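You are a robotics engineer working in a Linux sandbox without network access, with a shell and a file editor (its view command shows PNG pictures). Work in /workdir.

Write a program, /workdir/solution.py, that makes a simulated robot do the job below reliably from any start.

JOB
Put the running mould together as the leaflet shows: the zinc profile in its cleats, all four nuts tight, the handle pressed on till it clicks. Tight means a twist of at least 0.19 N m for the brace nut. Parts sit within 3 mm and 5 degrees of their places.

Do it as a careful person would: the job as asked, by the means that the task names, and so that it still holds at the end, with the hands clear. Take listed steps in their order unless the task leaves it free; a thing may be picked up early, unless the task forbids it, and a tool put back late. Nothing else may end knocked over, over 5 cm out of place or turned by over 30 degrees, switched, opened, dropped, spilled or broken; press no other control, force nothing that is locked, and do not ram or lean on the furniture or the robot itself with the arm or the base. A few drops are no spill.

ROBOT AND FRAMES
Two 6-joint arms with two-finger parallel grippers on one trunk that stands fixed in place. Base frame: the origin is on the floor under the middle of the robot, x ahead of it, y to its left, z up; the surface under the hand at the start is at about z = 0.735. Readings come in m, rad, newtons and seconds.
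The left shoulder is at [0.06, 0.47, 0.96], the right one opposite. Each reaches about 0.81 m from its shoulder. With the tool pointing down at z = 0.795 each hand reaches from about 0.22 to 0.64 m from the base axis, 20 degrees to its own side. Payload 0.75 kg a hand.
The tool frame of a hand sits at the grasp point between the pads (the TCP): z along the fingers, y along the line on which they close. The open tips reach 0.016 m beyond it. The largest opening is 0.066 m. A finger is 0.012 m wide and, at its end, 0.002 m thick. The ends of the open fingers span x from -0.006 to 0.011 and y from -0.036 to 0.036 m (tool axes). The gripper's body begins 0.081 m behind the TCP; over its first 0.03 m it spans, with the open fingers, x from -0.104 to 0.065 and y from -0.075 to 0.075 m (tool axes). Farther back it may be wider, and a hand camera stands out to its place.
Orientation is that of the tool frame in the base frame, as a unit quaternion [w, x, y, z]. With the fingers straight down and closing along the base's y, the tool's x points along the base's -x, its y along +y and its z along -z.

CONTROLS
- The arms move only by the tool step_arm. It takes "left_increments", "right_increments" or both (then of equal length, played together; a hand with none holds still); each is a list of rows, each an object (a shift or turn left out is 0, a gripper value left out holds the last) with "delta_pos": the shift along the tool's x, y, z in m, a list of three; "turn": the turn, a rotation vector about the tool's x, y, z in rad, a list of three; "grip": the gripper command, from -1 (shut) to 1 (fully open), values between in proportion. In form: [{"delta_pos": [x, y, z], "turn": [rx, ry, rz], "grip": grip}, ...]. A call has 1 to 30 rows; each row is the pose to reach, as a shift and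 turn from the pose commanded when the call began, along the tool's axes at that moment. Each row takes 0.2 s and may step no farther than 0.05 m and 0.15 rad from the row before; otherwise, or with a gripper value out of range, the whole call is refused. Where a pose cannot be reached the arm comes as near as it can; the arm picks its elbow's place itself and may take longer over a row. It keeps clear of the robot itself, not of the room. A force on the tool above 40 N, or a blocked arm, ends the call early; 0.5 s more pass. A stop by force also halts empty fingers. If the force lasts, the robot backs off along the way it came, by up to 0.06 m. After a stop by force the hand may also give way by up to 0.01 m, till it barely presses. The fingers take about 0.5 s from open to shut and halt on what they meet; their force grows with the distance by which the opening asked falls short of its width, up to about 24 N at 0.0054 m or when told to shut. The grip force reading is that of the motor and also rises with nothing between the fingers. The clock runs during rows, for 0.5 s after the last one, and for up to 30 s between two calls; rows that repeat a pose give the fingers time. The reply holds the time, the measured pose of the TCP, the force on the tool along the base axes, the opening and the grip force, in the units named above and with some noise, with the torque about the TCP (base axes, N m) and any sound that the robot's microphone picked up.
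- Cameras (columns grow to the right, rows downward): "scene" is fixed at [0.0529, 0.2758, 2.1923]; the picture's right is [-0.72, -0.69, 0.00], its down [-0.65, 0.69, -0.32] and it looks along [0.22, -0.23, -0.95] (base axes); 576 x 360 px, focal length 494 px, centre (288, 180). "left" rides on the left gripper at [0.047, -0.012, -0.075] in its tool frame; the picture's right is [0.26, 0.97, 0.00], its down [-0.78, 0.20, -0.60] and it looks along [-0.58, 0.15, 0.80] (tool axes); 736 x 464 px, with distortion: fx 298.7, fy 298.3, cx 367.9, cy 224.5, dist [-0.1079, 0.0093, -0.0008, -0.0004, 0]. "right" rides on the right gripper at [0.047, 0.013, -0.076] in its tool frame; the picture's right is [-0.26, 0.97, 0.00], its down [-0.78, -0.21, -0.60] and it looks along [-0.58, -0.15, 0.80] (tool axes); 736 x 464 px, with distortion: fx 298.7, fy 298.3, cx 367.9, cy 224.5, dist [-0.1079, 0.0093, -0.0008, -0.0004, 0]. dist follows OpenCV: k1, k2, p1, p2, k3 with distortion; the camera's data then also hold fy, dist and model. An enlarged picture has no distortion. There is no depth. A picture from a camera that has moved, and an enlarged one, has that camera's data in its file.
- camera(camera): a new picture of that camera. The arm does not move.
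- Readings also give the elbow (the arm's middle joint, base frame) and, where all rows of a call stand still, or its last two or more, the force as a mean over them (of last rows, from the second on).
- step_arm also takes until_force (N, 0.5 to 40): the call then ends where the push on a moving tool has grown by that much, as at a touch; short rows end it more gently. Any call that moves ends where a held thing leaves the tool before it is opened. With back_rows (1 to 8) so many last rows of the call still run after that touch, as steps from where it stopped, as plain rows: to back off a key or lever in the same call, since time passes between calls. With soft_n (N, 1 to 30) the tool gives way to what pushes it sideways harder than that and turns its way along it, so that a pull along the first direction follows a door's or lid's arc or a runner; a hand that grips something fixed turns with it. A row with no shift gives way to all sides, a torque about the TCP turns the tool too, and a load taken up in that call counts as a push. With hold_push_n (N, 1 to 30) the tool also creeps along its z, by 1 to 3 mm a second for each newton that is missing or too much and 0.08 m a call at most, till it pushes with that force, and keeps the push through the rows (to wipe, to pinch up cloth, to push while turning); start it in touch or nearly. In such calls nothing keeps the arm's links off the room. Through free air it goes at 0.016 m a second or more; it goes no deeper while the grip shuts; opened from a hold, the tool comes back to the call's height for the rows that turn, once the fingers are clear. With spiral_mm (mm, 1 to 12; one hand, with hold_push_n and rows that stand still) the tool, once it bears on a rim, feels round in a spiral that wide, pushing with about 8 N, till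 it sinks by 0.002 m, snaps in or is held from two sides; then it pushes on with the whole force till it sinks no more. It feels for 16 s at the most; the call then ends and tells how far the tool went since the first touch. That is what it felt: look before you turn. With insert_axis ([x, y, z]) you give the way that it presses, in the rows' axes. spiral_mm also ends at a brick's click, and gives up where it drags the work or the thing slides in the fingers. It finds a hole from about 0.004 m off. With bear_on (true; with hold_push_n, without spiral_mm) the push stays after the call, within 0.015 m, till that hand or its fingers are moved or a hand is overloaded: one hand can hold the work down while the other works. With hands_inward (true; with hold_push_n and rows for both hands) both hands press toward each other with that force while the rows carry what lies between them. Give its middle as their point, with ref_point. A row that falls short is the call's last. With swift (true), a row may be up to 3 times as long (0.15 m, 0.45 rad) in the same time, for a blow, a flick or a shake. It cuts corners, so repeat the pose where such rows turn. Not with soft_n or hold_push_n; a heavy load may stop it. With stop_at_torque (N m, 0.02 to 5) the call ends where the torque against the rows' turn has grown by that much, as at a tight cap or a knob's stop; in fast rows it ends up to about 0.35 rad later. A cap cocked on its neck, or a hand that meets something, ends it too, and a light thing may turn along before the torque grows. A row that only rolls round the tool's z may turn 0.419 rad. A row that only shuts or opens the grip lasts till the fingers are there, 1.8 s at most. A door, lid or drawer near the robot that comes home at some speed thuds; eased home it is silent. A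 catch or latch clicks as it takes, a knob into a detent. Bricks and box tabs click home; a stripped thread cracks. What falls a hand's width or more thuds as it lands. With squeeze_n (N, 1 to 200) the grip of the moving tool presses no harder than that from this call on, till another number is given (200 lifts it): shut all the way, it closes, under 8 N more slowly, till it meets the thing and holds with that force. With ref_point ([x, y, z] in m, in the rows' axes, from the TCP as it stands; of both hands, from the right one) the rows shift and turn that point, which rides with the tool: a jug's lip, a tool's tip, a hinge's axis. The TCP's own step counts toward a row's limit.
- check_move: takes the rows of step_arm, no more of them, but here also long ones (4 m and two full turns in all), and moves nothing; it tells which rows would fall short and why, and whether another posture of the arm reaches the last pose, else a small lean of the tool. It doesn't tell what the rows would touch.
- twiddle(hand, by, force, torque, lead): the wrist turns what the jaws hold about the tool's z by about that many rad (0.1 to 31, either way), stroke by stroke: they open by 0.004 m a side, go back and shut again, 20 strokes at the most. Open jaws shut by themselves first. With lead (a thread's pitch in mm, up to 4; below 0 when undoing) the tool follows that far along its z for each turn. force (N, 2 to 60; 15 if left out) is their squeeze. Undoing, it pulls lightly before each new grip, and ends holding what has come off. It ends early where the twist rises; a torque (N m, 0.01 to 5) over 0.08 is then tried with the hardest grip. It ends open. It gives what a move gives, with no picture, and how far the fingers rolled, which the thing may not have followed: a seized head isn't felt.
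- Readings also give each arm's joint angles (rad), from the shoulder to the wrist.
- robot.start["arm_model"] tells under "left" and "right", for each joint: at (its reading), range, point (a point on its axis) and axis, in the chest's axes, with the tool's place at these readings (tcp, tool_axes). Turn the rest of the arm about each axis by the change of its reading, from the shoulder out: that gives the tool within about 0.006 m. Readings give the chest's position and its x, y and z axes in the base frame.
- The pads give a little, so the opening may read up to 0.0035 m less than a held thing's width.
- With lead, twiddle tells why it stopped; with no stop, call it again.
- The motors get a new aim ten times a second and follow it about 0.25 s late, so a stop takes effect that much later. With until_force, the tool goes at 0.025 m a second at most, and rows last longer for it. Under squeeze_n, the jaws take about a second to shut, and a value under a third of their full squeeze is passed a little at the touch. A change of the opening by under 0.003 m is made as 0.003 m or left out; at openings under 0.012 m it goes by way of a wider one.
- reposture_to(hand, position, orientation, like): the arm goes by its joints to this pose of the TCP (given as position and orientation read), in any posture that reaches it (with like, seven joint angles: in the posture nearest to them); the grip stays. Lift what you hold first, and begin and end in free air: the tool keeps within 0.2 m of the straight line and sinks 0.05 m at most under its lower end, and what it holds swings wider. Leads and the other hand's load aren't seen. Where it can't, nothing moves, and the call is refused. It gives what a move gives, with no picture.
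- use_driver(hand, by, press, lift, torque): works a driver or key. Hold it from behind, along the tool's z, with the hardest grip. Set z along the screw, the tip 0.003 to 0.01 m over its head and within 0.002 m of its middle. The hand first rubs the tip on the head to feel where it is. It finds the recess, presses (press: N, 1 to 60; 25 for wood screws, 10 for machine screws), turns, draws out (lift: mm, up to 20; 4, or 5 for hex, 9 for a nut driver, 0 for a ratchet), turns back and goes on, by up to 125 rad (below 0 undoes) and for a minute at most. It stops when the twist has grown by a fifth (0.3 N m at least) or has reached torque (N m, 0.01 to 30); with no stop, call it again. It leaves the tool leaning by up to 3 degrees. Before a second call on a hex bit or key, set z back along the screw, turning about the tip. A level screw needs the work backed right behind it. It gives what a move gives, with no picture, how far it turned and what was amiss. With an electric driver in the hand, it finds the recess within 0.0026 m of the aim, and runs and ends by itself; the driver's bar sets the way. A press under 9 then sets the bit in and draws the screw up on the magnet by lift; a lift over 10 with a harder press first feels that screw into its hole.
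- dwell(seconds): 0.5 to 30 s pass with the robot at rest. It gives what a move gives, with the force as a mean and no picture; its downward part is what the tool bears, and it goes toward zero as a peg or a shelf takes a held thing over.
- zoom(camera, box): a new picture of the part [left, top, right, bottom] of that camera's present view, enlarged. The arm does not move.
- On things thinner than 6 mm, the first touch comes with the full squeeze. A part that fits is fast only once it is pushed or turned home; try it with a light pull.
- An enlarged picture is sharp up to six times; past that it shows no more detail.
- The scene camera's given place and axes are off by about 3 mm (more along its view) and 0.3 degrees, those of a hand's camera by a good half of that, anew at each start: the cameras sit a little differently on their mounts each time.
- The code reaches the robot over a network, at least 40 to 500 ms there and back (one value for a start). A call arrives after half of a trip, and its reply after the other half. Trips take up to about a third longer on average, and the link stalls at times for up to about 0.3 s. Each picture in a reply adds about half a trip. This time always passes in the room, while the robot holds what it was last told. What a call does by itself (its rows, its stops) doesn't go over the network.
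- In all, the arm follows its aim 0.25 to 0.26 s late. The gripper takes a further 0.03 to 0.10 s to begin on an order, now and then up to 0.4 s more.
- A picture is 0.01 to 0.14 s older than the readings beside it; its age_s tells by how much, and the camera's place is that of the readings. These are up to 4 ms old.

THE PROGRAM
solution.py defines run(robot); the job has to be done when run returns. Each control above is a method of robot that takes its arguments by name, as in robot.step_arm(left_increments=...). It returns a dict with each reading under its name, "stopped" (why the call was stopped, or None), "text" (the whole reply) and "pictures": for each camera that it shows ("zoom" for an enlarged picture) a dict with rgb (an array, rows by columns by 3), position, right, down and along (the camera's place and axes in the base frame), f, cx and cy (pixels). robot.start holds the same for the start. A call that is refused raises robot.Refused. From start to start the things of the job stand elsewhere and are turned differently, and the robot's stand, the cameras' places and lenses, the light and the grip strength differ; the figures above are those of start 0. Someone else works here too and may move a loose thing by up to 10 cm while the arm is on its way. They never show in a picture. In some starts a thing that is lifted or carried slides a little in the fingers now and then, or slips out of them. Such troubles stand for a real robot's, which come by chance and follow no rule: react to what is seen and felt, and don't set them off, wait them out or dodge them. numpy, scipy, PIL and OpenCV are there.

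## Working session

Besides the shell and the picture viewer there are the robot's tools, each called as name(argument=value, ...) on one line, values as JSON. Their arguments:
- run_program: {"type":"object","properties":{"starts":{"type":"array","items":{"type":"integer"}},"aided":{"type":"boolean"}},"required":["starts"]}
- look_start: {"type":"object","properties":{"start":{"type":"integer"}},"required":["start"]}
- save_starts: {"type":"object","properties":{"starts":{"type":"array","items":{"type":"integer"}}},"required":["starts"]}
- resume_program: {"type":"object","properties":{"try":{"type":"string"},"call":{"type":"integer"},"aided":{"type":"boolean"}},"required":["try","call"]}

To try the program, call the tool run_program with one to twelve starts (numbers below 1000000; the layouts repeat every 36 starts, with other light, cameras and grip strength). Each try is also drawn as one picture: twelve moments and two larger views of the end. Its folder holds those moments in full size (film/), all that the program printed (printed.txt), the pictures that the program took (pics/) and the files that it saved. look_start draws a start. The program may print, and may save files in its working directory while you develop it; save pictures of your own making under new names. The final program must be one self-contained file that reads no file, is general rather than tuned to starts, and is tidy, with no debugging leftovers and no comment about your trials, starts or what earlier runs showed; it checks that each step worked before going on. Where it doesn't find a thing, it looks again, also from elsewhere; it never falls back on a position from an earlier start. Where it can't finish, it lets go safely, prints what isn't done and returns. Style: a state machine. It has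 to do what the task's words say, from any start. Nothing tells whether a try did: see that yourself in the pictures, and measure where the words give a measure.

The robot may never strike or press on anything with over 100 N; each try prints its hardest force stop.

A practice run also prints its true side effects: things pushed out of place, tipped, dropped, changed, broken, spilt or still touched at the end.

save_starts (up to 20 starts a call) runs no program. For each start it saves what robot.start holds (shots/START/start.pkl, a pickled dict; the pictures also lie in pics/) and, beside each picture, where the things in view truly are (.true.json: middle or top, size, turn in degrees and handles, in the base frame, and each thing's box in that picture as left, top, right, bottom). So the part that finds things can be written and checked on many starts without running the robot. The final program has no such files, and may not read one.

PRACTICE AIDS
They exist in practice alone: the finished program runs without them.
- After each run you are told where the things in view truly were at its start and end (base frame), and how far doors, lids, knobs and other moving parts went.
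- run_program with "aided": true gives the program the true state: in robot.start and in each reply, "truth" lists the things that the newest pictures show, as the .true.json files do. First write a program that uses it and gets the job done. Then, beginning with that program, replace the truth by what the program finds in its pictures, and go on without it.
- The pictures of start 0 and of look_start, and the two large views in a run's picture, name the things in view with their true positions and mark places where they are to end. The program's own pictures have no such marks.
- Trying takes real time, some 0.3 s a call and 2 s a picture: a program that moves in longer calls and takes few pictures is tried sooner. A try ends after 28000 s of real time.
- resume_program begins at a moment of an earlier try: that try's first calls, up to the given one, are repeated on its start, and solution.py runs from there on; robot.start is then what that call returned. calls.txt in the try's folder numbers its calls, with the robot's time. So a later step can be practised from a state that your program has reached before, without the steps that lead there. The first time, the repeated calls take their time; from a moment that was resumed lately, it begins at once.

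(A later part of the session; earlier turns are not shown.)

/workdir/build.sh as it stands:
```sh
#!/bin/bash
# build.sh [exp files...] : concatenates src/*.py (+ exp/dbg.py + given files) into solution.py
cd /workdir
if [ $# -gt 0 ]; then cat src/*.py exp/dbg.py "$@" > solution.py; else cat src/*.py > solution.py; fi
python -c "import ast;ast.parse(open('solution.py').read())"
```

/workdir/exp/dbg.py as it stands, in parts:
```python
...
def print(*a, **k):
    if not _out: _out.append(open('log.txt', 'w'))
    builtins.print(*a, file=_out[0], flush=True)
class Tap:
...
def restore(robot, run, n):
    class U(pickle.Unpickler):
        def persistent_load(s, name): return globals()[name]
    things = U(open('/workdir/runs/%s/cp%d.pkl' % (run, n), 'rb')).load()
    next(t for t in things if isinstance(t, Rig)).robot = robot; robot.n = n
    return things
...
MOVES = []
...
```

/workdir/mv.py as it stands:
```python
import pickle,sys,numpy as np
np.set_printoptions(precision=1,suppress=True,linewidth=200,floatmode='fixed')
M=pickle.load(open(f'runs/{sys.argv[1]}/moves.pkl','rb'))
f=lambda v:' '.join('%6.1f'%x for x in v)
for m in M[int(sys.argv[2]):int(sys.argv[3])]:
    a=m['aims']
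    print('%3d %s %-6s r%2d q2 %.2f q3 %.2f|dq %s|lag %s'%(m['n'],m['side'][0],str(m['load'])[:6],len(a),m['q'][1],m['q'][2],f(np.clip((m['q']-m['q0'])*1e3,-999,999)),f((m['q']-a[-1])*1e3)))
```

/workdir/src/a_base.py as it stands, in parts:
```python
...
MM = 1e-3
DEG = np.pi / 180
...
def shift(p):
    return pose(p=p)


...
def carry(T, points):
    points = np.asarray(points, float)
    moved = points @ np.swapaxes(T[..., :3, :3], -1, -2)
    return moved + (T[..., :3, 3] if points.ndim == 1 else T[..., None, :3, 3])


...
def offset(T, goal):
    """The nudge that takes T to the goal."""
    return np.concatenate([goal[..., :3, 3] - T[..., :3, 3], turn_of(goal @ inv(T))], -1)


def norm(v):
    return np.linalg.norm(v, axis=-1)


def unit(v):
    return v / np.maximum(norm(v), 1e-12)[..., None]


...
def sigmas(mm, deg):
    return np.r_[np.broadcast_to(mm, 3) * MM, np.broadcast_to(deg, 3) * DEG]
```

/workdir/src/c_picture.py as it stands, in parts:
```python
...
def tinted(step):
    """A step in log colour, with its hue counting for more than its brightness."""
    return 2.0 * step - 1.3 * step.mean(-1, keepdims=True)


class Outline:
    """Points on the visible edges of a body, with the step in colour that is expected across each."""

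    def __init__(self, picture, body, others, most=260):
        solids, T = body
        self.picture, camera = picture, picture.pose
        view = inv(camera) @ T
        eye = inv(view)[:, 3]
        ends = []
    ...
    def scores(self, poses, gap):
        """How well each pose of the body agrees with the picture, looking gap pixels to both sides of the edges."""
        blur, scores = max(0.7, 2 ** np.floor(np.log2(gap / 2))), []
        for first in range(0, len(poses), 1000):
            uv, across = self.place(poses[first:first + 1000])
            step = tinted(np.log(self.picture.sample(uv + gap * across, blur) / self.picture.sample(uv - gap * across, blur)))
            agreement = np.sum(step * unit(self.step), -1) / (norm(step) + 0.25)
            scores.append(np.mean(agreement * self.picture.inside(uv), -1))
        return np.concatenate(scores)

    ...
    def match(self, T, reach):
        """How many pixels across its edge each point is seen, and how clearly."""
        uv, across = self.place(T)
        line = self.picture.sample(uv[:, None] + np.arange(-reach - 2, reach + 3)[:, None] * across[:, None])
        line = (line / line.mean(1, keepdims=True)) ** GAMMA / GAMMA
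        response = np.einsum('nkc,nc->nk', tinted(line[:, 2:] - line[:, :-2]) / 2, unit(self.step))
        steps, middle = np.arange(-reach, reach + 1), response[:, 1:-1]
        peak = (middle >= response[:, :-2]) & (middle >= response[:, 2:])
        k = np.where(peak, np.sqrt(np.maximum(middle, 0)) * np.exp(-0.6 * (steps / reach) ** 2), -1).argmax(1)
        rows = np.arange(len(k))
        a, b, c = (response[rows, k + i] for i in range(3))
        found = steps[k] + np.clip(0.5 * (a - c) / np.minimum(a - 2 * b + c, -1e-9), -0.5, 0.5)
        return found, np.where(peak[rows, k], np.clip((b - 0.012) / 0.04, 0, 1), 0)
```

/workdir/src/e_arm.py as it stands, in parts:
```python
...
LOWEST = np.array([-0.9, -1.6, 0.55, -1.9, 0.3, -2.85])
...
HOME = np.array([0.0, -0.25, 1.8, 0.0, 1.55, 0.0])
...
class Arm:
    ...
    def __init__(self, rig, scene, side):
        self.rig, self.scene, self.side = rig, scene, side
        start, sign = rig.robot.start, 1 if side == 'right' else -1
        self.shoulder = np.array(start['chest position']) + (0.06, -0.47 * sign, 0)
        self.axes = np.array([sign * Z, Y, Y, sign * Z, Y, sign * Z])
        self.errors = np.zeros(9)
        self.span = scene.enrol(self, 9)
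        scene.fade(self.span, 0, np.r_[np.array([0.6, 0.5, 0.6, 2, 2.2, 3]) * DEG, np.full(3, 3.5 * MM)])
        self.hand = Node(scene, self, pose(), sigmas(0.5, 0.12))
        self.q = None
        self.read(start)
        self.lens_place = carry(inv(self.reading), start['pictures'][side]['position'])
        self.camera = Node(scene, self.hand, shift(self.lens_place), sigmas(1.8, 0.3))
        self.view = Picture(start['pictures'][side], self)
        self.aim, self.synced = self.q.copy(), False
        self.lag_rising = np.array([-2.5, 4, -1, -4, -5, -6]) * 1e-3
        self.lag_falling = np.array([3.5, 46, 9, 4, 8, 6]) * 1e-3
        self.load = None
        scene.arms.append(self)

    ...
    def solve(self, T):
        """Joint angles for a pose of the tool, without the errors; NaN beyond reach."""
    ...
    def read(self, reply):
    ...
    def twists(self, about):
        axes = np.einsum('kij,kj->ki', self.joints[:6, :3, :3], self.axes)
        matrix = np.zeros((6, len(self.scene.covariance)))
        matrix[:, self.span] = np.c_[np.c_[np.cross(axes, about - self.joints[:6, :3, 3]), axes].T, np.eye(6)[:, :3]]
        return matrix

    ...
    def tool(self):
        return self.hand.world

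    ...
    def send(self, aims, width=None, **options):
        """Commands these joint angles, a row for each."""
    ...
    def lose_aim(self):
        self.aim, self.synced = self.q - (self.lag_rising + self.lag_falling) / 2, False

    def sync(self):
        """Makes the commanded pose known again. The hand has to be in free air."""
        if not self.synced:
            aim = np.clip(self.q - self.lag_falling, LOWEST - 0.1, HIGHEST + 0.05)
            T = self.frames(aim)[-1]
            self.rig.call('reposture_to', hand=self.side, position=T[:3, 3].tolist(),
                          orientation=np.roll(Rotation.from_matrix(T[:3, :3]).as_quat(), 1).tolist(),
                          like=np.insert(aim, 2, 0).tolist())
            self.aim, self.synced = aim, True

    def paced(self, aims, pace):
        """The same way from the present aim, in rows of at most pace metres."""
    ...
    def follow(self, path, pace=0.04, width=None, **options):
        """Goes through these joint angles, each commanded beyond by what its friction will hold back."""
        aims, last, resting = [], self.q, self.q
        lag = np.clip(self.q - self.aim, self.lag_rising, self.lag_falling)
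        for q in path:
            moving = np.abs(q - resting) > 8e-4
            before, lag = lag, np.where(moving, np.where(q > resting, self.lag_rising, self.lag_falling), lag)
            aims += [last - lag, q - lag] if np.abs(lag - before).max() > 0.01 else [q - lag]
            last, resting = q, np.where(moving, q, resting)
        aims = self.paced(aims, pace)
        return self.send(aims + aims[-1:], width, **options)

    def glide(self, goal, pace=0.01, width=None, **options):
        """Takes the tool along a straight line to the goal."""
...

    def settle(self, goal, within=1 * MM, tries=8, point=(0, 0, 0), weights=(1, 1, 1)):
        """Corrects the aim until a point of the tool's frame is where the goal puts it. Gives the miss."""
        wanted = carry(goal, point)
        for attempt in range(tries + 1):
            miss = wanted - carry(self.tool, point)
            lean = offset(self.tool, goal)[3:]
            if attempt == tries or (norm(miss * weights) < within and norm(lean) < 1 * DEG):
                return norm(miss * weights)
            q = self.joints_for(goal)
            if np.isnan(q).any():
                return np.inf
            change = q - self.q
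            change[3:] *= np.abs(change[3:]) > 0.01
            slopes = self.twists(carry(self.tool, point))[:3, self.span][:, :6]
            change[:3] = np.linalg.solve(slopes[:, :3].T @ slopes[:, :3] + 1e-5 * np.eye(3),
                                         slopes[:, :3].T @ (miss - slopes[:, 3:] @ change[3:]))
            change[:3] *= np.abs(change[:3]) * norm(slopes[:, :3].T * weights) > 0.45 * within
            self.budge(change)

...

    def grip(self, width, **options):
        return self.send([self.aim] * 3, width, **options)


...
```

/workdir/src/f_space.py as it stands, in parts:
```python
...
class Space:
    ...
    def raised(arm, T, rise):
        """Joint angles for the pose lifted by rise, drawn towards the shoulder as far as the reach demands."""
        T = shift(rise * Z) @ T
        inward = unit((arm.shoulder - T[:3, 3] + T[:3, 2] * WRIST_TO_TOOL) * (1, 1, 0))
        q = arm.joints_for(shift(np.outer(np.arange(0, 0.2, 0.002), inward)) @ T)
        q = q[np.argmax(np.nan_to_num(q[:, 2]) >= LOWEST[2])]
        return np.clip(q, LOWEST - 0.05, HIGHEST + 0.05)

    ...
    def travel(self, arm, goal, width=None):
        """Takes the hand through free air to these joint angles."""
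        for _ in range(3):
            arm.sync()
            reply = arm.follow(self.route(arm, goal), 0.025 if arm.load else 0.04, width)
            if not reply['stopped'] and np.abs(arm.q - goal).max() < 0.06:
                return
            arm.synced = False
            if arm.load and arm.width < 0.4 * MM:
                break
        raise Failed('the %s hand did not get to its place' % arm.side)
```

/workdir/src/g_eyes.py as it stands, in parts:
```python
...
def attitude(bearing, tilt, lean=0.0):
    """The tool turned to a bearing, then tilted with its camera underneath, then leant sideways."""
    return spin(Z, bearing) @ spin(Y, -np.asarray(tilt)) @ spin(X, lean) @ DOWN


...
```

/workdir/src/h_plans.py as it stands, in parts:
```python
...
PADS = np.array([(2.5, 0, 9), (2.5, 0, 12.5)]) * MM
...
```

View /workdir/pics/m.png

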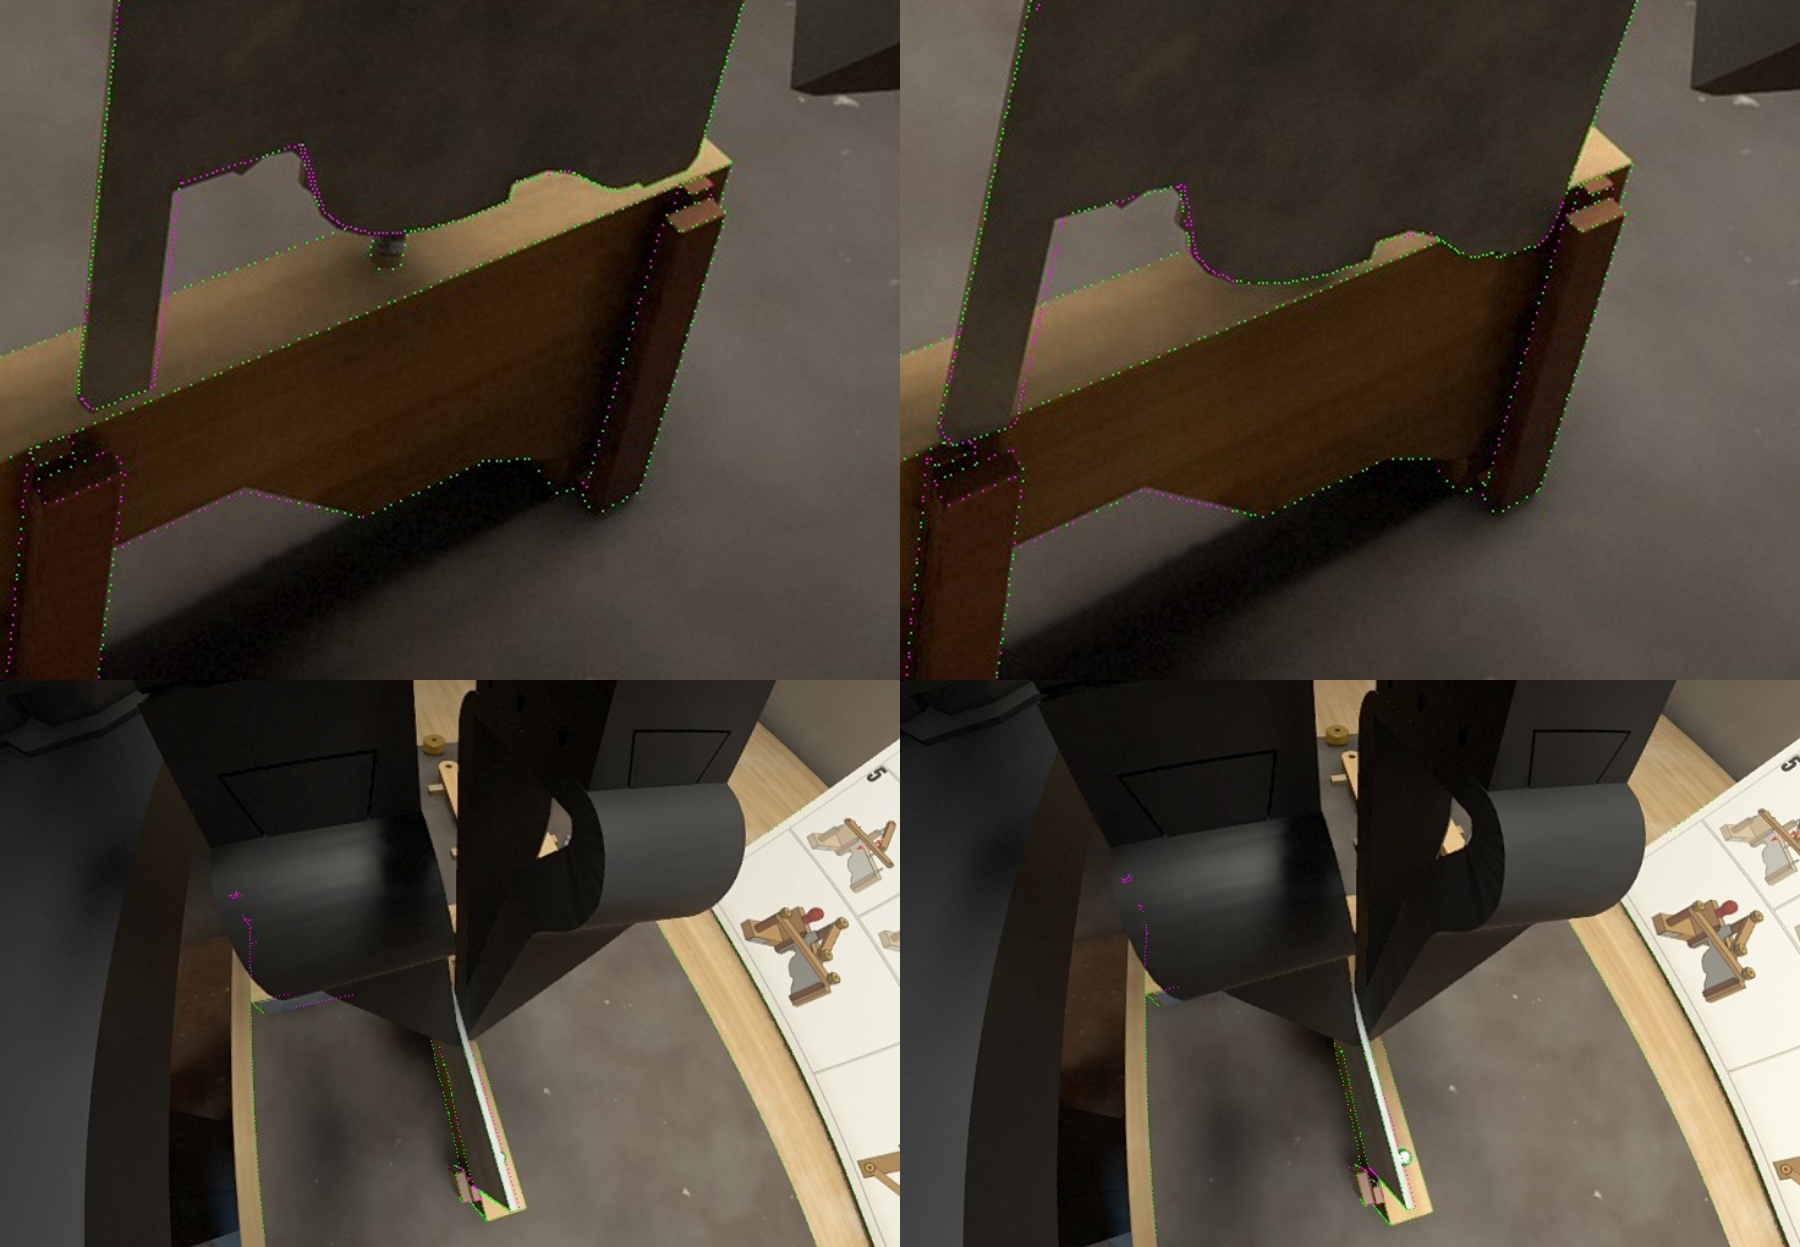

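```bash
cd /workdir && python mv.py 016_start0 9 62
```

```text
126 r stock  r 4 q2 0.97 q3 0.75|dq   -4.7   -4.6   68.2    7.1  -74.4  -12.2|lag    3.0   49.3    0.7   -3.5    9.6    5.9
129 r stock  r 2 q2 0.98 q3 0.76|dq   -0.7    4.6    6.3    1.4  -13.4   -3.5|lag    2.3    5.6   19.9   -2.2   -3.8    2.4
130 r stock  r 1 q2 0.98 q3 0.75|dq   -1.3    6.8   -8.4    2.5    9.2   -0.4|lag    2.7    9.9   23.6    0.3  -14.7    2.0
131 r stock  r 2 q2 0.98 q3 0.74|dq   -0.9   -1.1   -3.0    0.4   18.7   -1.2|lag    1.8   55.7   -5.4    0.7    3.9    0.8
132 r stock  r 2 q2 0.98 q3 0.73|dq    0.4    1.1  -14.4   -3.4   -4.5   -2.0|lag    2.2    7.2   22.0   -2.7   -0.6   -1.2
133 r stock  r 2 q2 0.98 q3 0.74|dq    2.4    1.5    9.8    2.8   -1.5   12.0|lag   -2.4   55.7    3.5    0.1   -2.1   -4.9
134 r stock  r 1 q2 0.98 q3 0.73|dq   -0.2   -0.6  -11.1   -2.4    4.2    4.2|lag    3.9   58.5   13.2   -2.4    2.1   -0.7
135 r stock  r 7 q2 0.99 q3 0.76|dq    2.2    5.7   28.8   -9.1  -36.1   -8.0|lag   -2.4   11.2    5.8    0.4    0.9    3.3
138 r stock  r 3 q2 1.01 q3 0.72|dq    2.2   20.8  -34.5   -5.3   23.8    2.5|lag   -2.0    6.2   13.0    2.9   -3.1   -4.5
141 r None   r 3 q2 1.01 q3 0.72|dq    1.0    0.3   -0.6   -2.6   -1.0    1.4|lag   -1.1    6.6   12.4    0.3   -4.1   -3.1
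142 r None   r10 q2 0.97 q3 0.58|dq    0.1  -41.4 -140.5    0.8  175.3  -11.3|lag   -1.0   46.6   14.6    1.0   -4.9   -2.5
144 l None   r10 q2 -0.26 q3 1.80|dq -871.1   28.9 -603.1   38.7  999.0    9.1|lag   -4.8   -0.8    7.6    2.2    5.0   -6.7
145 r None   r20 q2 -0.28 q3 1.80|dq -999.0 -999.0  999.0   42.4  -22.7 -999.0|lag    3.6   20.9    3.5   -2.1   -0.7    8.1
146 r None   r14 q2 0.16 q3 1.95|dq  348.5  446.2  145.6  -24.3 -531.2 -999.0|lag    3.3    1.3    1.8   -0.8    3.4    8.4
148 r None   r 6 q2 0.23 q3 1.99|dq   -0.3   64.6   37.5    4.8 -104.2   14.2|lag    7.2    3.1   -2.9   -4.8    3.6    1.8
150 r None   r 1 q2 0.23 q3 1.99|dq   -2.7    7.6    1.2    1.6   -1.7    0.7|lag    4.4    6.1   -2.9   -3.2    1.9    2.5
151 r None   r 1 q2 0.23 q3 1.99|dq   -0.1    0.2    1.3   -0.0   -1.5    2.8|lag    4.4    6.3   -4.2   -3.2    0.4    5.3
152 r None   r 1 q2 0.23 q3 1.99|dq   -0.7    1.0    1.8    1.4   -0.2   -8.7|lag    3.6    7.2   -4.8   -1.8    0.1    9.9
153 r None   r 4 q2 0.28 q3 2.02|dq   -2.5   43.3   26.9   -5.0  -78.1   -9.7|lag    1.8    1.8   -0.3    0.4   -0.3    2.9
154 r None   r 1 q2 0.28 q3 2.02|dq    0.9    4.2    0.7    0.3   -0.4   -2.1|lag   -4.8    2.5    0.4    0.7   -0.7    0.8
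155 r None   r 3 q2 0.28 q3 2.02|dq    1.6    1.2   -1.0   -2.2    3.6    3.1|lag   -3.1    3.7   -0.7   -1.5    2.9    3.9
156 r zinc   r 8 q2 0.18 q3 1.97|dq    0.3 -105.5  -43.2    2.1  128.9   -3.2|lag   -2.8   33.1   15.3    0.8   -5.4    0.3
158 r zinc   r27 q2 0.76 q3 0.78|dq  701.1  581.6 -999.0  -20.9  640.1  707.3|lag   -2.1   47.2    8.0    1.8   -0.1   -2.7
159 l None   r14 q2 -0.10 q3 1.98|dq  999.0  149.2  186.6 -333.9 -781.2  553.0|lag   -0.9   -1.3   -4.2    3.5   12.9   -0.6
163 r zinc   r 5 q2 0.72 q3 0.92|dq   -6.7  -35.6  139.9   18.0 -128.6   -9.2|lag    4.0   43.5   10.0   -3.2   -2.1    3.2
166 r zinc   r 2 q2 0.73 q3 0.91|dq   -1.5    9.2   -3.4    1.2   -2.0   -1.5|lag    3.3    2.1   16.5   -2.0   -4.1    1.8
167 r zinc   r 1 q2 0.74 q3 0.92|dq   -0.2    5.7    4.9   -0.5    2.1   -1.4|lag    3.1    7.8   -1.4   -2.5   -2.1    0.3
168 r zinc   r 3 q2 0.72 q3 0.91|dq    1.7  -14.4   -8.3    0.2   -4.3   12.8|lag   -2.6   44.7   12.8   -2.3   -6.4   -3.8
169 r zinc   r 3 q2 0.74 q3 0.90|dq   -2.6   19.3   -7.0    2.0   22.6    2.8|lag    2.2    6.7   12.9   -0.3    0.6   -1.0
170 r zinc   r 2 q2 0.74 q3 0.91|dq   -1.1    0.2    2.4    0.4  -15.3   -0.9|lag    1.1   54.1   -1.6    0.1    3.0   -1.9
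171 r zinc   r 1 q2 0.74 q3 0.91|dq    1.3   -4.8    4.8   -2.5   -1.3    1.6|lag   -3.0   54.1   -2.3   -2.4    1.7   -0.4
172 r zinc   r 1 q2 0.73 q3 0.91|dq    1.7   -3.9    1.1    1.9    2.3    1.5|lag   -2.6   51.9   -2.8   -0.5    4.0    1.1
173 r zinc   r 2 q2 0.74 q3 0.91|dq   -1.0    6.1   -2.4    0.0   -3.7   -0.9|lag    3.3    8.3   13.4   -0.5    0.2    0.1
174 r zinc   r 4 q2 0.74 q3 0.93|dq    0.2    2.6   24.8   -3.2  -24.4  -13.0|lag   -5.3    6.0    3.7    7.0    0.3    0.6
177 r zinc   r 3 q2 0.80 q3 0.79|dq   17.0   59.4 -148.5  -44.1  151.1   12.7|lag   -1.6    5.2   16.1   -0.7   -4.6   -5.6
180 r zinc   r 1 q2 0.80 q3 0.79|dq    2.6    2.0   -0.8    0.2   -1.0    4.0|lag   -1.2    1.4   18.0   -0.5   -5.6   -1.6
181 r zinc   r 1 q2 0.81 q3 0.78|dq   -2.0    9.6   -8.5    2.3    6.4   -0.8|lag    2.6    9.3   10.2    1.7    0.8   -2.3
182 r zinc   r 1 q2 0.82 q3 0.77|dq   -2.1    3.2   -8.8    1.9    4.8   -1.0|lag    1.5   12.5    6.8    3.6    5.6   -3.3
183 r zinc   r 5 q2 0.80 q3 0.81|dq    0.3  -15.6   39.6   -6.6  -38.6    2.4|lag   -3.2   43.2   -3.0   -0.5    5.8   -1.7
184 r zinc   r10 q2 0.79 q3 0.82|dq    1.2   -5.8    9.6   -0.4  -11.8    6.0|lag   -2.0   37.4    6.6   -0.9   -6.0    4.3
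185 r zinc   r10 q2 0.80 q3 0.81|dq    1.7    1.7   -9.1    1.8   13.1   -4.7|lag   -0.3   39.1   -2.5    0.8    7.0   -0.4
186 r zinc   r10 q2 0.79 q3 0.82|dq    1.6   -1.2    8.9   -0.0   -7.7   -0.7|lag    1.4   37.9    6.4    0.8   -0.6   -1.1
189 r zinc   r 3 q2 0.83 q3 0.74|dq   -0.0   35.9  -81.2   -5.6   74.3    1.3|lag    1.0   13.6    1.8    2.5    5.8   -6.3
192 r zinc   r 2 q2 0.81 q3 0.78|dq    0.5  -20.8   45.7   -1.3  -43.0    7.2|lag   -2.8   54.4   -3.4    1.2    4.5    1.0
193 r zinc   r 1 q2 0.81 q3 0.78|dq    2.4   -0.4    0.7    0.1   -0.1    2.4|lag   -1.6   55.4   -4.1    1.3    4.3    3.4
194 r zinc   r 3 q2 0.80 q3 0.81|dq   -3.4   -9.2   31.3    8.0  -29.5  -13.0|lag    4.4   44.4    1.7   -4.9    2.5    1.3
195 r zinc   r10 q2 0.80 q3 0.82|dq   -3.7   -2.9    3.4    5.1   -4.3   -0.8|lag    0.7   41.6    5.0    0.2   -1.8    0.4
196 r zinc   r10 q2 0.80 q3 0.82|dq   -2.3    0.8   -2.2   -0.7   -0.9   -7.9|lag   -1.6   42.4    2.8   -0.6   -2.7   -7.5
197 r zinc   r10 q2 0.80 q3 0.82|dq    1.3   -1.5    2.1    2.6    7.5   13.8|lag   -0.3   40.9    4.9    2.0    4.8    6.3
200 r zinc   r 3 q2 0.85 q3 0.71|dq   10.2   51.2 -109.7  -27.3   97.4   11.1|lag   -3.0    3.3   21.7    3.9   -9.7    1.6
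203 r zinc   r 1 q2 0.86 q3 0.69|dq    1.1   14.6  -17.2   -2.6   14.0    0.2|lag   -2.2   13.4    2.4    1.3    4.3    1.7
204 r zinc   r 2 q2 0.85 q3 0.70|dq    1.0   -7.9   10.7    0.6  -13.6   -3.9|lag   -2.6   57.1   -7.4    1.9   10.5   -2.1
205 r zinc   r 2 q2 0.86 q3 0.70|dq    1.2    1.7   -3.6   -1.1   -8.1    1.4|lag   -1.3   10.3    6.4    0.8    2.4   -0.7
```

```bash
cd /workdir && python - <<'E'
p='src/e_arm.py'; s=open(p).read()
s=s.replace("""        self.lag_rising = np.array([-2.5, 4, -1, -4, -5, -6]) * 1e-3
        self.lag_falling = np.array([3.5, 46, 9, 4, 8, 6]) * 1e-3
""","""        self.sag = SAG
""")
s=s.replace("DOWN = ","SAG = np.array([0.5, 26, 5, 0, 1, 0]) * 1e-3  # a joint rests within its FRICTION of this far from its aim\nFRICTION = np.array([3, 21.5, 5, 2.5, 3, 3.5]) * 1e-3\nDOWN = ")
s=s.replace("self.q - (self.lag_rising + self.lag_falling) / 2, False","self.q - SAG, False")
s=s.replace("np.clip(self.q - self.lag_falling, LOWEST","np.clip(self.q - SAG - FRICTION, LOWEST")
s=s.replace("np.clip(self.q - self.aim, self.lag_rising, self.lag_falling)","np.clip(self.q - self.aim, self.sag - FRICTION, self.sag + FRICTION)")
s=s.replace("np.where(q > resting, self.lag_rising, self.lag_falling)","self.sag - np.sign(q - resting) * FRICTION")
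a=s.index('    def settle'); b=s.index('    def grip(')
s=s[:a]+'''    def edge(self, goal, point, free=True):
        """One small step that brings a point of the tool's frame to where the goal puts it, by the surest joints.

        In free air the joints' sag is learnt from how far they went.
        """
        here = carry(self.tool, point)
        weights = 1 / sigmas((0.25, 0.25, 0.6), (0.5, 0.5, 0.2))
        wanted = np.r_[carry(goal, point) - here, offset(self.tool, goal)[3:]] * weights
        slopes = self.twists(here)[:, self.span][:, :6] * weights[:, None]
        choices = []
        for shoulder, elbow in itertools.product((0, 1), (0, 1)):
            used = slopes * (1, shoulder, elbow, 1, 1, 1)
            change = np.linalg.solve(used.T @ used + np.eye(6) / 0.025 ** 2, used.T @ wanted)
            reverses = change[1] * (self.q - self.aim - self.sag)[1] > 0
            choices.append((np.sum((used @ change - wanted) ** 2) + 0.5 * shoulder + 2.5 * elbow + 5 * reverses, change))
        change = min(choices, key=lambda choice: choice[0])[1]
        way = np.sign(change) * (np.abs(change) > np.array([0.6, 0.5, 1, 1, 1, 1.5]) * 1e-3)
        aim = np.where(way, self.q + change - self.sag + way * FRICTION, self.aim)
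        if not self.send(self.paced([aim], 0.015))['stopped'] and free:
            lag = self.q - self.aim
            self.sag = self.sag + LEARN * np.abs(way) * np.clip(lag - self.sag + way * FRICTION, -0.01, 0.01)

    def settle(self, goal, point, within, tries=8):
        """Edges until a point of the tool's frame is where the goal puts it. Gives the miss, with height counting less."""
        for attempt in range(tries + 1):
            miss = norm((carry(goal, point) - carry(self.tool, point)) * (1, 1, 0.4))
            if attempt == tries or (miss < within and norm(offset(self.tool, goal)[3:] * (1, 1, 2.5)) < 1 * DEG):
                return miss
            self.edge(goal, point)

'''+s[b:]
s=s.replace("DOWN = ","LEARN = 0.4\nDOWN = ",1)
open(p,'w').write(s)

p='src/f_space.py'; s=open(p).read()
s=s.replace("            arm.sync()\n","            arm.sync()\n            arm.sag = SAG\n")
open(p,'w').write(s)

p='src/c_picture.py'; s=open(p).read()
s=s.replace('''class Outline:''','''def likeness(step, expected):
    """A colour step's part along the expected one. As light and shade are unsure, reversed brightness counts too."""
    reversed_ = expected - 2 * expected.mean(-1, keepdims=True)
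    return np.maximum(np.sum(step * expected, -1), 0.55 * np.sum(step * reversed_, -1))


class Outline:''')
s=s.replace("np.sum(step * unit(self.step), -1) / (norm(step) + 0.25)","likeness(step, unit(self.step)) / (norm(step) + 0.25)")
s=s.replace("np.einsum('nkc,nc->nk', tinted(line[:, 2:] - line[:, :-2]) / 2, unit(self.step))","likeness(tinted(line[:, 2:] - line[:, :-2]) / 2, unit(self.step)[:, None])")
open(p,'w').write(s)
E
cat > exp/e5.py <<'E'
RECORD = False
def run(robot):
    global FRICTION, LEARN
    robot = Tap(robot)
    scene, rig, space, eyes = restore(robot, '016_start0', 145)
    for arm in rig.arms: arm.sag = SAG
    rng = np.random.default_rng(1)
    for tag, F, LEARN in (('A', [3, 21.5, 5, 2.5, 3, 3.5], .4), ('B', [2.5, 21.5, 4, 1, 1, 2], .4), ('C', [3, 21.5, 5, 4, 5, 5], .2)):
        FRICTION = np.array(F) * 1e-3
        for arm, p in ((rig.right, (.45, -.06, .93)), (rig.left, (.45, .2, .93))):
            E = []; S = []; G = []
            for rep in range(5):
                T = shift(np.array(p) + rng.normal(size=3) * .004) @ attitude(rng.uniform(-1, 1), 0)
                space.travel(arm, space.raised(arm, T, .03))
                arm.glide(T); G.append(offset(T, arm.tool) / sigmas(1, 1))
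                n = robot.n; m = arm.settle(T, PADS[0], .6 * MM); S.append((robot.n - n, round(m / MM, 1)))
                for k in range(5):
                    goal = shift((arm.tool[2, 3] - T[2, 3] - 2 * MM) * Z) @ T
                    arm.edge(goal, PADS[0]); E.append(offset(goal, arm.tool) / sigmas(1, 1))
            E = np.array(E); G = np.array(G)
            print(tag, arm.side, 'q3 %.2f' % arm.q[2], 'glide', G.mean(0), G.std(0), '\n    settle', S, '\n    step', E.mean(0), E.std(0), 'sag', arm.sag * 1e3)
            space.travel(arm, HOME)
    pickle.dump(MOVES, open('moves.pkl', 'wb'))
E
./build.sh exp/e5.py; python t.py 2>&1 | cut -c1-100 | grep -v 'cand\| n:'
```

```text
012_start3 leaflet True [230.26   0.6   -9.  ] -3.6515225760565513 [(array([ 0.32, -0.  ,  0.12]), -
    nut 1 2 0.90 0.4s [-0.19  0.04 -0.45] tilt 0.9 0
    handle 2 0.94 2.7s [-0.73  0.01 -0.31] tilt 80.2 81
    nut 2 2 0.79 4.4s [ 0.89  0.81 -0.78] tilt 14.3 0
    pillar 1 2 0.99 0.4s [0.24 0.29 0.4 ] tilt 0.1 0
    nut 3 2 0.94 0.3s [-0.06  0.68  0.11] tilt 1.4 0
    nut 4 2 0.91 3.9s [ 1.14  0.07 -0.04] tilt 44.1 42
    pillar 2 2 1.00 0.3s [0.2  0.56 0.45] tilt 0.0 0
012_start5 leaflet True [232.4   66.74  -9.  ] 5.301500079782242 [(array([0.32, 0.08, 0.12]), -85.0)
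    nut 1 2 0.89 0.3s [-0.89  0.35 -1.01] tilt 1.8 0
    pillar 1 2 0.99 0.3s [0.28 0.55 0.24] tilt 0.1 0
    handle 2 1.00 2.0s [-0.59 -0.57  0.99] tilt 80.5 81
    nut 2 2 0.92 0.4s [0.11 0.11 0.29] tilt 1.7 0
    nut 3 2 0.89 3.7s [ 0.75  0.74 -0.26] tilt 56.5 55
    pillar 2 2 0.98 0.3s [ 0.46  0.68 -0.01] tilt 0.1 0
    nut 4 2 0.00 1.5s [-12.95 -18.46   1.77] tilt 15.0 0
    nut 4 2 0.00 2.2s [  7.   -16.98   6.39] tilt 105.0 0
012_start16 leaflet True [233.68  22.76  -8.99] -2.375522226928473 [(array([0.32, 0.02, 0.12]), -92.
    handle 2 0.99 1.7s [-0.8   0.15 -0.48] tilt 81.3 81
    nut 1 2 0.94 0.3s [-1.07 -0.42 -0.29] tilt 2.2 0
    nut 2 2 0.93 0.4s [ 0.31  0.51 -0.59] tilt 1.6 0
    pillar 1 4 1.00 0.4s [0.06 0.09 0.27] tilt 0.2 0
    pillar 2 2 0.99 0.3s [0.18 0.02 0.05] tilt 0.1 0
    nut 3 2 0.91 0.3s [ 0.1   0.56 -0.58] tilt 1.2 0
    nut 4 2 0.93 3.6s [-0.77 -0.94  0.47] tilt 49.4 49
012_start28 leaflet True [261.73  48.32  -8.99] -10.524500407557925 [(array([0.35, 0.03, 0.12]), -10
    handle 2 0.99 1.9s [-0.44  0.32 -0.32] tilt 81.1 81
    pillar 1 2 0.98 4.2s [-0.18  1.12  0.57] tilt 89.7 90
    nut 1 2 0.91 0.3s [ 0.43  0.42 -0.69] tilt 3.0 0
    pillar 2 2 1.00 0.4s [0.28 0.86 0.31] tilt 0.1 0
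    nut 2 2 0.88 0.3s [-1.24 -0.14 -1.11] tilt 1.9 0
    nut 3 2 0.92 0.4s [ 0.1   0.63 -0.44] tilt 1.3 0
    nut 4 2 0.80 0.3s [ 0.43  0.44 -2.06] tilt 3.7 0
012_start32 leaflet True [236.36 -77.03  -8.99] 2.6075711001181086 [(array([ 0.33, -0.07,  0.12]), -
    nut 1 2 0.93 0.4s [-0.7  -0.26 -0.9 ] tilt 1.3 0
    handle 2 0.95 2.7s [-1.26 -0.31 -0.38] tilt 80.0 81
    nut 2 2 0.95 0.3s [ 0.13  0.53 -0.36] tilt 1.7 0
    pillar 1 2 0.99 3.8s [-0.74  0.71  1.13] tilt 90.2 90
    pillar 2 2 0.99 0.3s [0.04 0.06 0.17] tilt 0.2 0
    nut 3 2 0.92 0.3s [ 0.15  0.16 -0.09] tilt 2.0 0
    nut 4 2 0.89 4.4s [ 0.15 -0.92  0.65] tilt 89.4 90
012_start35 leaflet True [263.21  26.67  -8.99] -10.961397186125117 [(array([0.35, 0.01, 0.12]), -10
    handle 2 0.97 2.0s [ 0.15 -0.1  -0.17] tilt 80.7 81
    nut 1 2 0.65 4.5s [3.39 1.8  0.81] tilt 87.9 90
    nut 2 2 0.84 0.4s [-0.73  0.22 -1.  ] tilt 3.3 0
    nut 3 2 0.91 0.4s [-0.68 -0.06 -0.41] tilt 1.4 0
    pillar 1 2 1.00 0.4s [-0.2   0.56  0.53] tilt 0.1 0
    pillar 2 2 1.00 0.4s [ 0.35  0.44 -0.2 ] tilt 0.1 0
    nut 4 2 0.92 0.4s [ 0.03  0.49 -0.4 ] tilt 2.1 0
```

resume_program(try="016_start0", call=145, aided=true)

```text
start 0: the program ran to its end; ended at 775 s after 373 calls; force stops 0; side effects: none; picture: runs/017_start0/film.png
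truly, at the start (base frame, m): stock middle [0.486, -0.36, 0.797], turned -90.0 degrees; zinc profile middle [0.406, -0.335, 0.795], turned -90.0 degrees; pillar middle [0.566, 0.154, 0.774], turned 8.0 degrees; long brace middle [0.495, 0.26, 0.757], turned -89.0 degrees; pillar middle [0.286, 0.266, 0.774], turned -19.0 degrees; short brace middle [0.435, 0.26, 0.757], turned -92.0 degrees; brace nut middle [0.335, 0.403, 0.752], turned 45.0 degrees; brace nut middle [0.435, 0.391, 0.752], turned -119.0 degrees; brace nut middle [0.491, -0.201, 0.752], turned -119.0 degrees; brace nut middle [0.231, -0.48, 0.752], turned 125.0 degrees; red handle middle [0.358, -0.35, 0.758], turned 2.0 degrees; slipper middle [0.395, 0.03, 0.797], turned -90.0 degrees; running mould work board middle [0.4, -0.04, 0.749], turned -90.0 degrees; leaflet middle [0.742, -0.078, 0.868], turned -93.0 degrees
truly, at the end (base frame, m): stock middle [0.351, 0.041, 0.797], turned -90.0 degrees; zinc profile middle [0.406, -0.335, 0.795], turned -90.0 degrees; pillar middle [0.566, 0.154, 0.774], turned 8.0 degrees; long brace middle [0.495, 0.26, 0.757], turned -89.0 degrees; pillar middle [0.286, 0.266, 0.774], turned -19.0 degrees; short brace middle [0.435, 0.26, 0.757], turned -92.0 degrees; brace nut middle [0.335, 0.403, 0.752], turned 45.0 degrees; brace nut middle [0.435, 0.391, 0.752], turned -119.0 degrees; brace nut middle [0.491, -0.201, 0.752], turned -119.0 degrees; brace nut middle [0.231, -0.48, 0.752], turned 125.0 degrees; red handle middle [0.358, -0.35, 0.758], turned 2.0 degrees
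```

```bash
cd /workdir && cat runs/017_start0/log.txt | sed 's/np.float64//g'
```

```text
A right q3 0.61 glide [-0.15  0.16 -2.01 -0.2   0.23 -0.06] [1.08 0.5  1.62 0.17 0.25 0.14] 
    settle [(8, (1.9)), (2, (0.5)), (1, (0.6)), (8, (0.7)), (4, (0.6))] 
    step [ 0.14  0.22 -0.52 -0.63  0.61  0.01] [0.6  0.79 1.86 0.61 0.53 0.15] sag [-0.81 31.14  7.68  0.62 -3.48 -0.34]
A left q3 1.36 glide [ 0.33  0.21  0.64  0.02 -0.07  0.05] [0.79 0.64 0.34 0.15 0.1  0.24] 
    settle [(4, (0.4)), (6, (0.4)), (1, (0.5)), (8, (0.7)), (1, (0.5))] 
    step [ 0.31 -0.19  0.72  0.19  0.26  0.01] [0.69 0.45 0.68 0.24 0.3  0.13] sag [ 0.22 23.26  5.   -0.2  -2.25  1.08]
B right q3 0.60 glide [ 0.35 -0.16 -1.46 -0.23  0.18 -0.19] [0.76 0.47 0.47 0.11 0.1  0.13] 
    settle [(0, (0.6)), (8, (0.3)), (8, (3.2)), (8, (0.8)), (4, (0.3))] 
    step [ 0.41  0.39  0.43 -0.41  0.37 -0.04] [0.7  0.82 2.31 0.54 0.53 0.13] sag [ 0.46 24.7  10.43  0.18 -4.46  2.13]
B left q3 1.34 glide [-0.46  0.55  0.4   0.08 -0.03  0.09] [0.2  0.83 0.35 0.08 0.12 0.17] 
    settle [(1, (0.5)), (6, (0.4)), (0, (0.4)), (6, (0.4)), (5, (0.5))] 
    step [ 0.25 -0.12  0.89  0.13  0.18  0.02] [0.41 0.31 0.81 0.18 0.26 0.08] sag [-0.05 22.2   9.54 -0.42 -1.98  0.72]
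C right q3 0.65 glide [-0.12 -0.31 -2.31 -0.18  0.11 -0.14] [0.41 0.75 0.87 0.11 0.12 0.16] 
    settle [(8, (0.8)), (8, (1.9)), (8, (0.8)), (8, (1.6)), (8, (0.8))] 
    step [ 0.35  0.57 -0.53 -0.85  0.81 -0.02] [0.79 0.76 1.19 0.39 0.35 0.21] sag [ 0.63 25.23 14.75  0.08 -3.98  1.6 ]
C left q3 1.40 glide [ 0.    0.55  0.28 -0.06 -0.27  0.17] [0.73 0.72 0.37 0.11 0.12 0.2 ] 
    settle [(8, (2.0)), (8, (1.2)), (3, (0.5)), (8, (1.4)), (1, (0.3))] 
    step [ 0.54 -0.18  1.37  0.01 -0.01  0.03] [0.67 0.6  0.63 0.22 0.23 0.11] sag [ 0.94 22.54  5.   -0.64  0.03  1.18]
```

```bash
cd /workdir && ls && wc -l src/* exp/* && cat build.sh
```

```text
build.sh
data.pkl
dev
dv.py
errfit.py
exp
fing.py
fit0.pkl
geofit.pkl
geofit.py
mont.py
mv.py
pics
rect.py
rp.py
runs
shapefit.py
shots
small.pkl
solution.py
src
start0
t.py
tab.py
   94 src/a_base.py
  139 src/b_shapes.py
  169 src/c_picture.py
  165 src/d_scene.py
  228 src/e_arm.py
  123 src/f_space.py
  209 src/g_eyes.py
   92 src/h_plans.py
  119 src/i_hands.py
   84 exp/dbg.py
   27 exp/e1.py
   36 exp/e2.py
   28 exp/e3.py
   35 exp/e4.py
   23 exp/e5.py
 1571 total
#!/bin/bash
# build.sh [exp files...] : concatenates src/*.py (+ exp/dbg.py + given files) into solution.py
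cd /workdir
if [ $# -gt 0 ]; then cat src/*.py exp/dbg.py "$@" > solution.py; else cat src/*.py > solution.py; fi
python -c "import ast;ast.parse(open('solution.py').read())"
```

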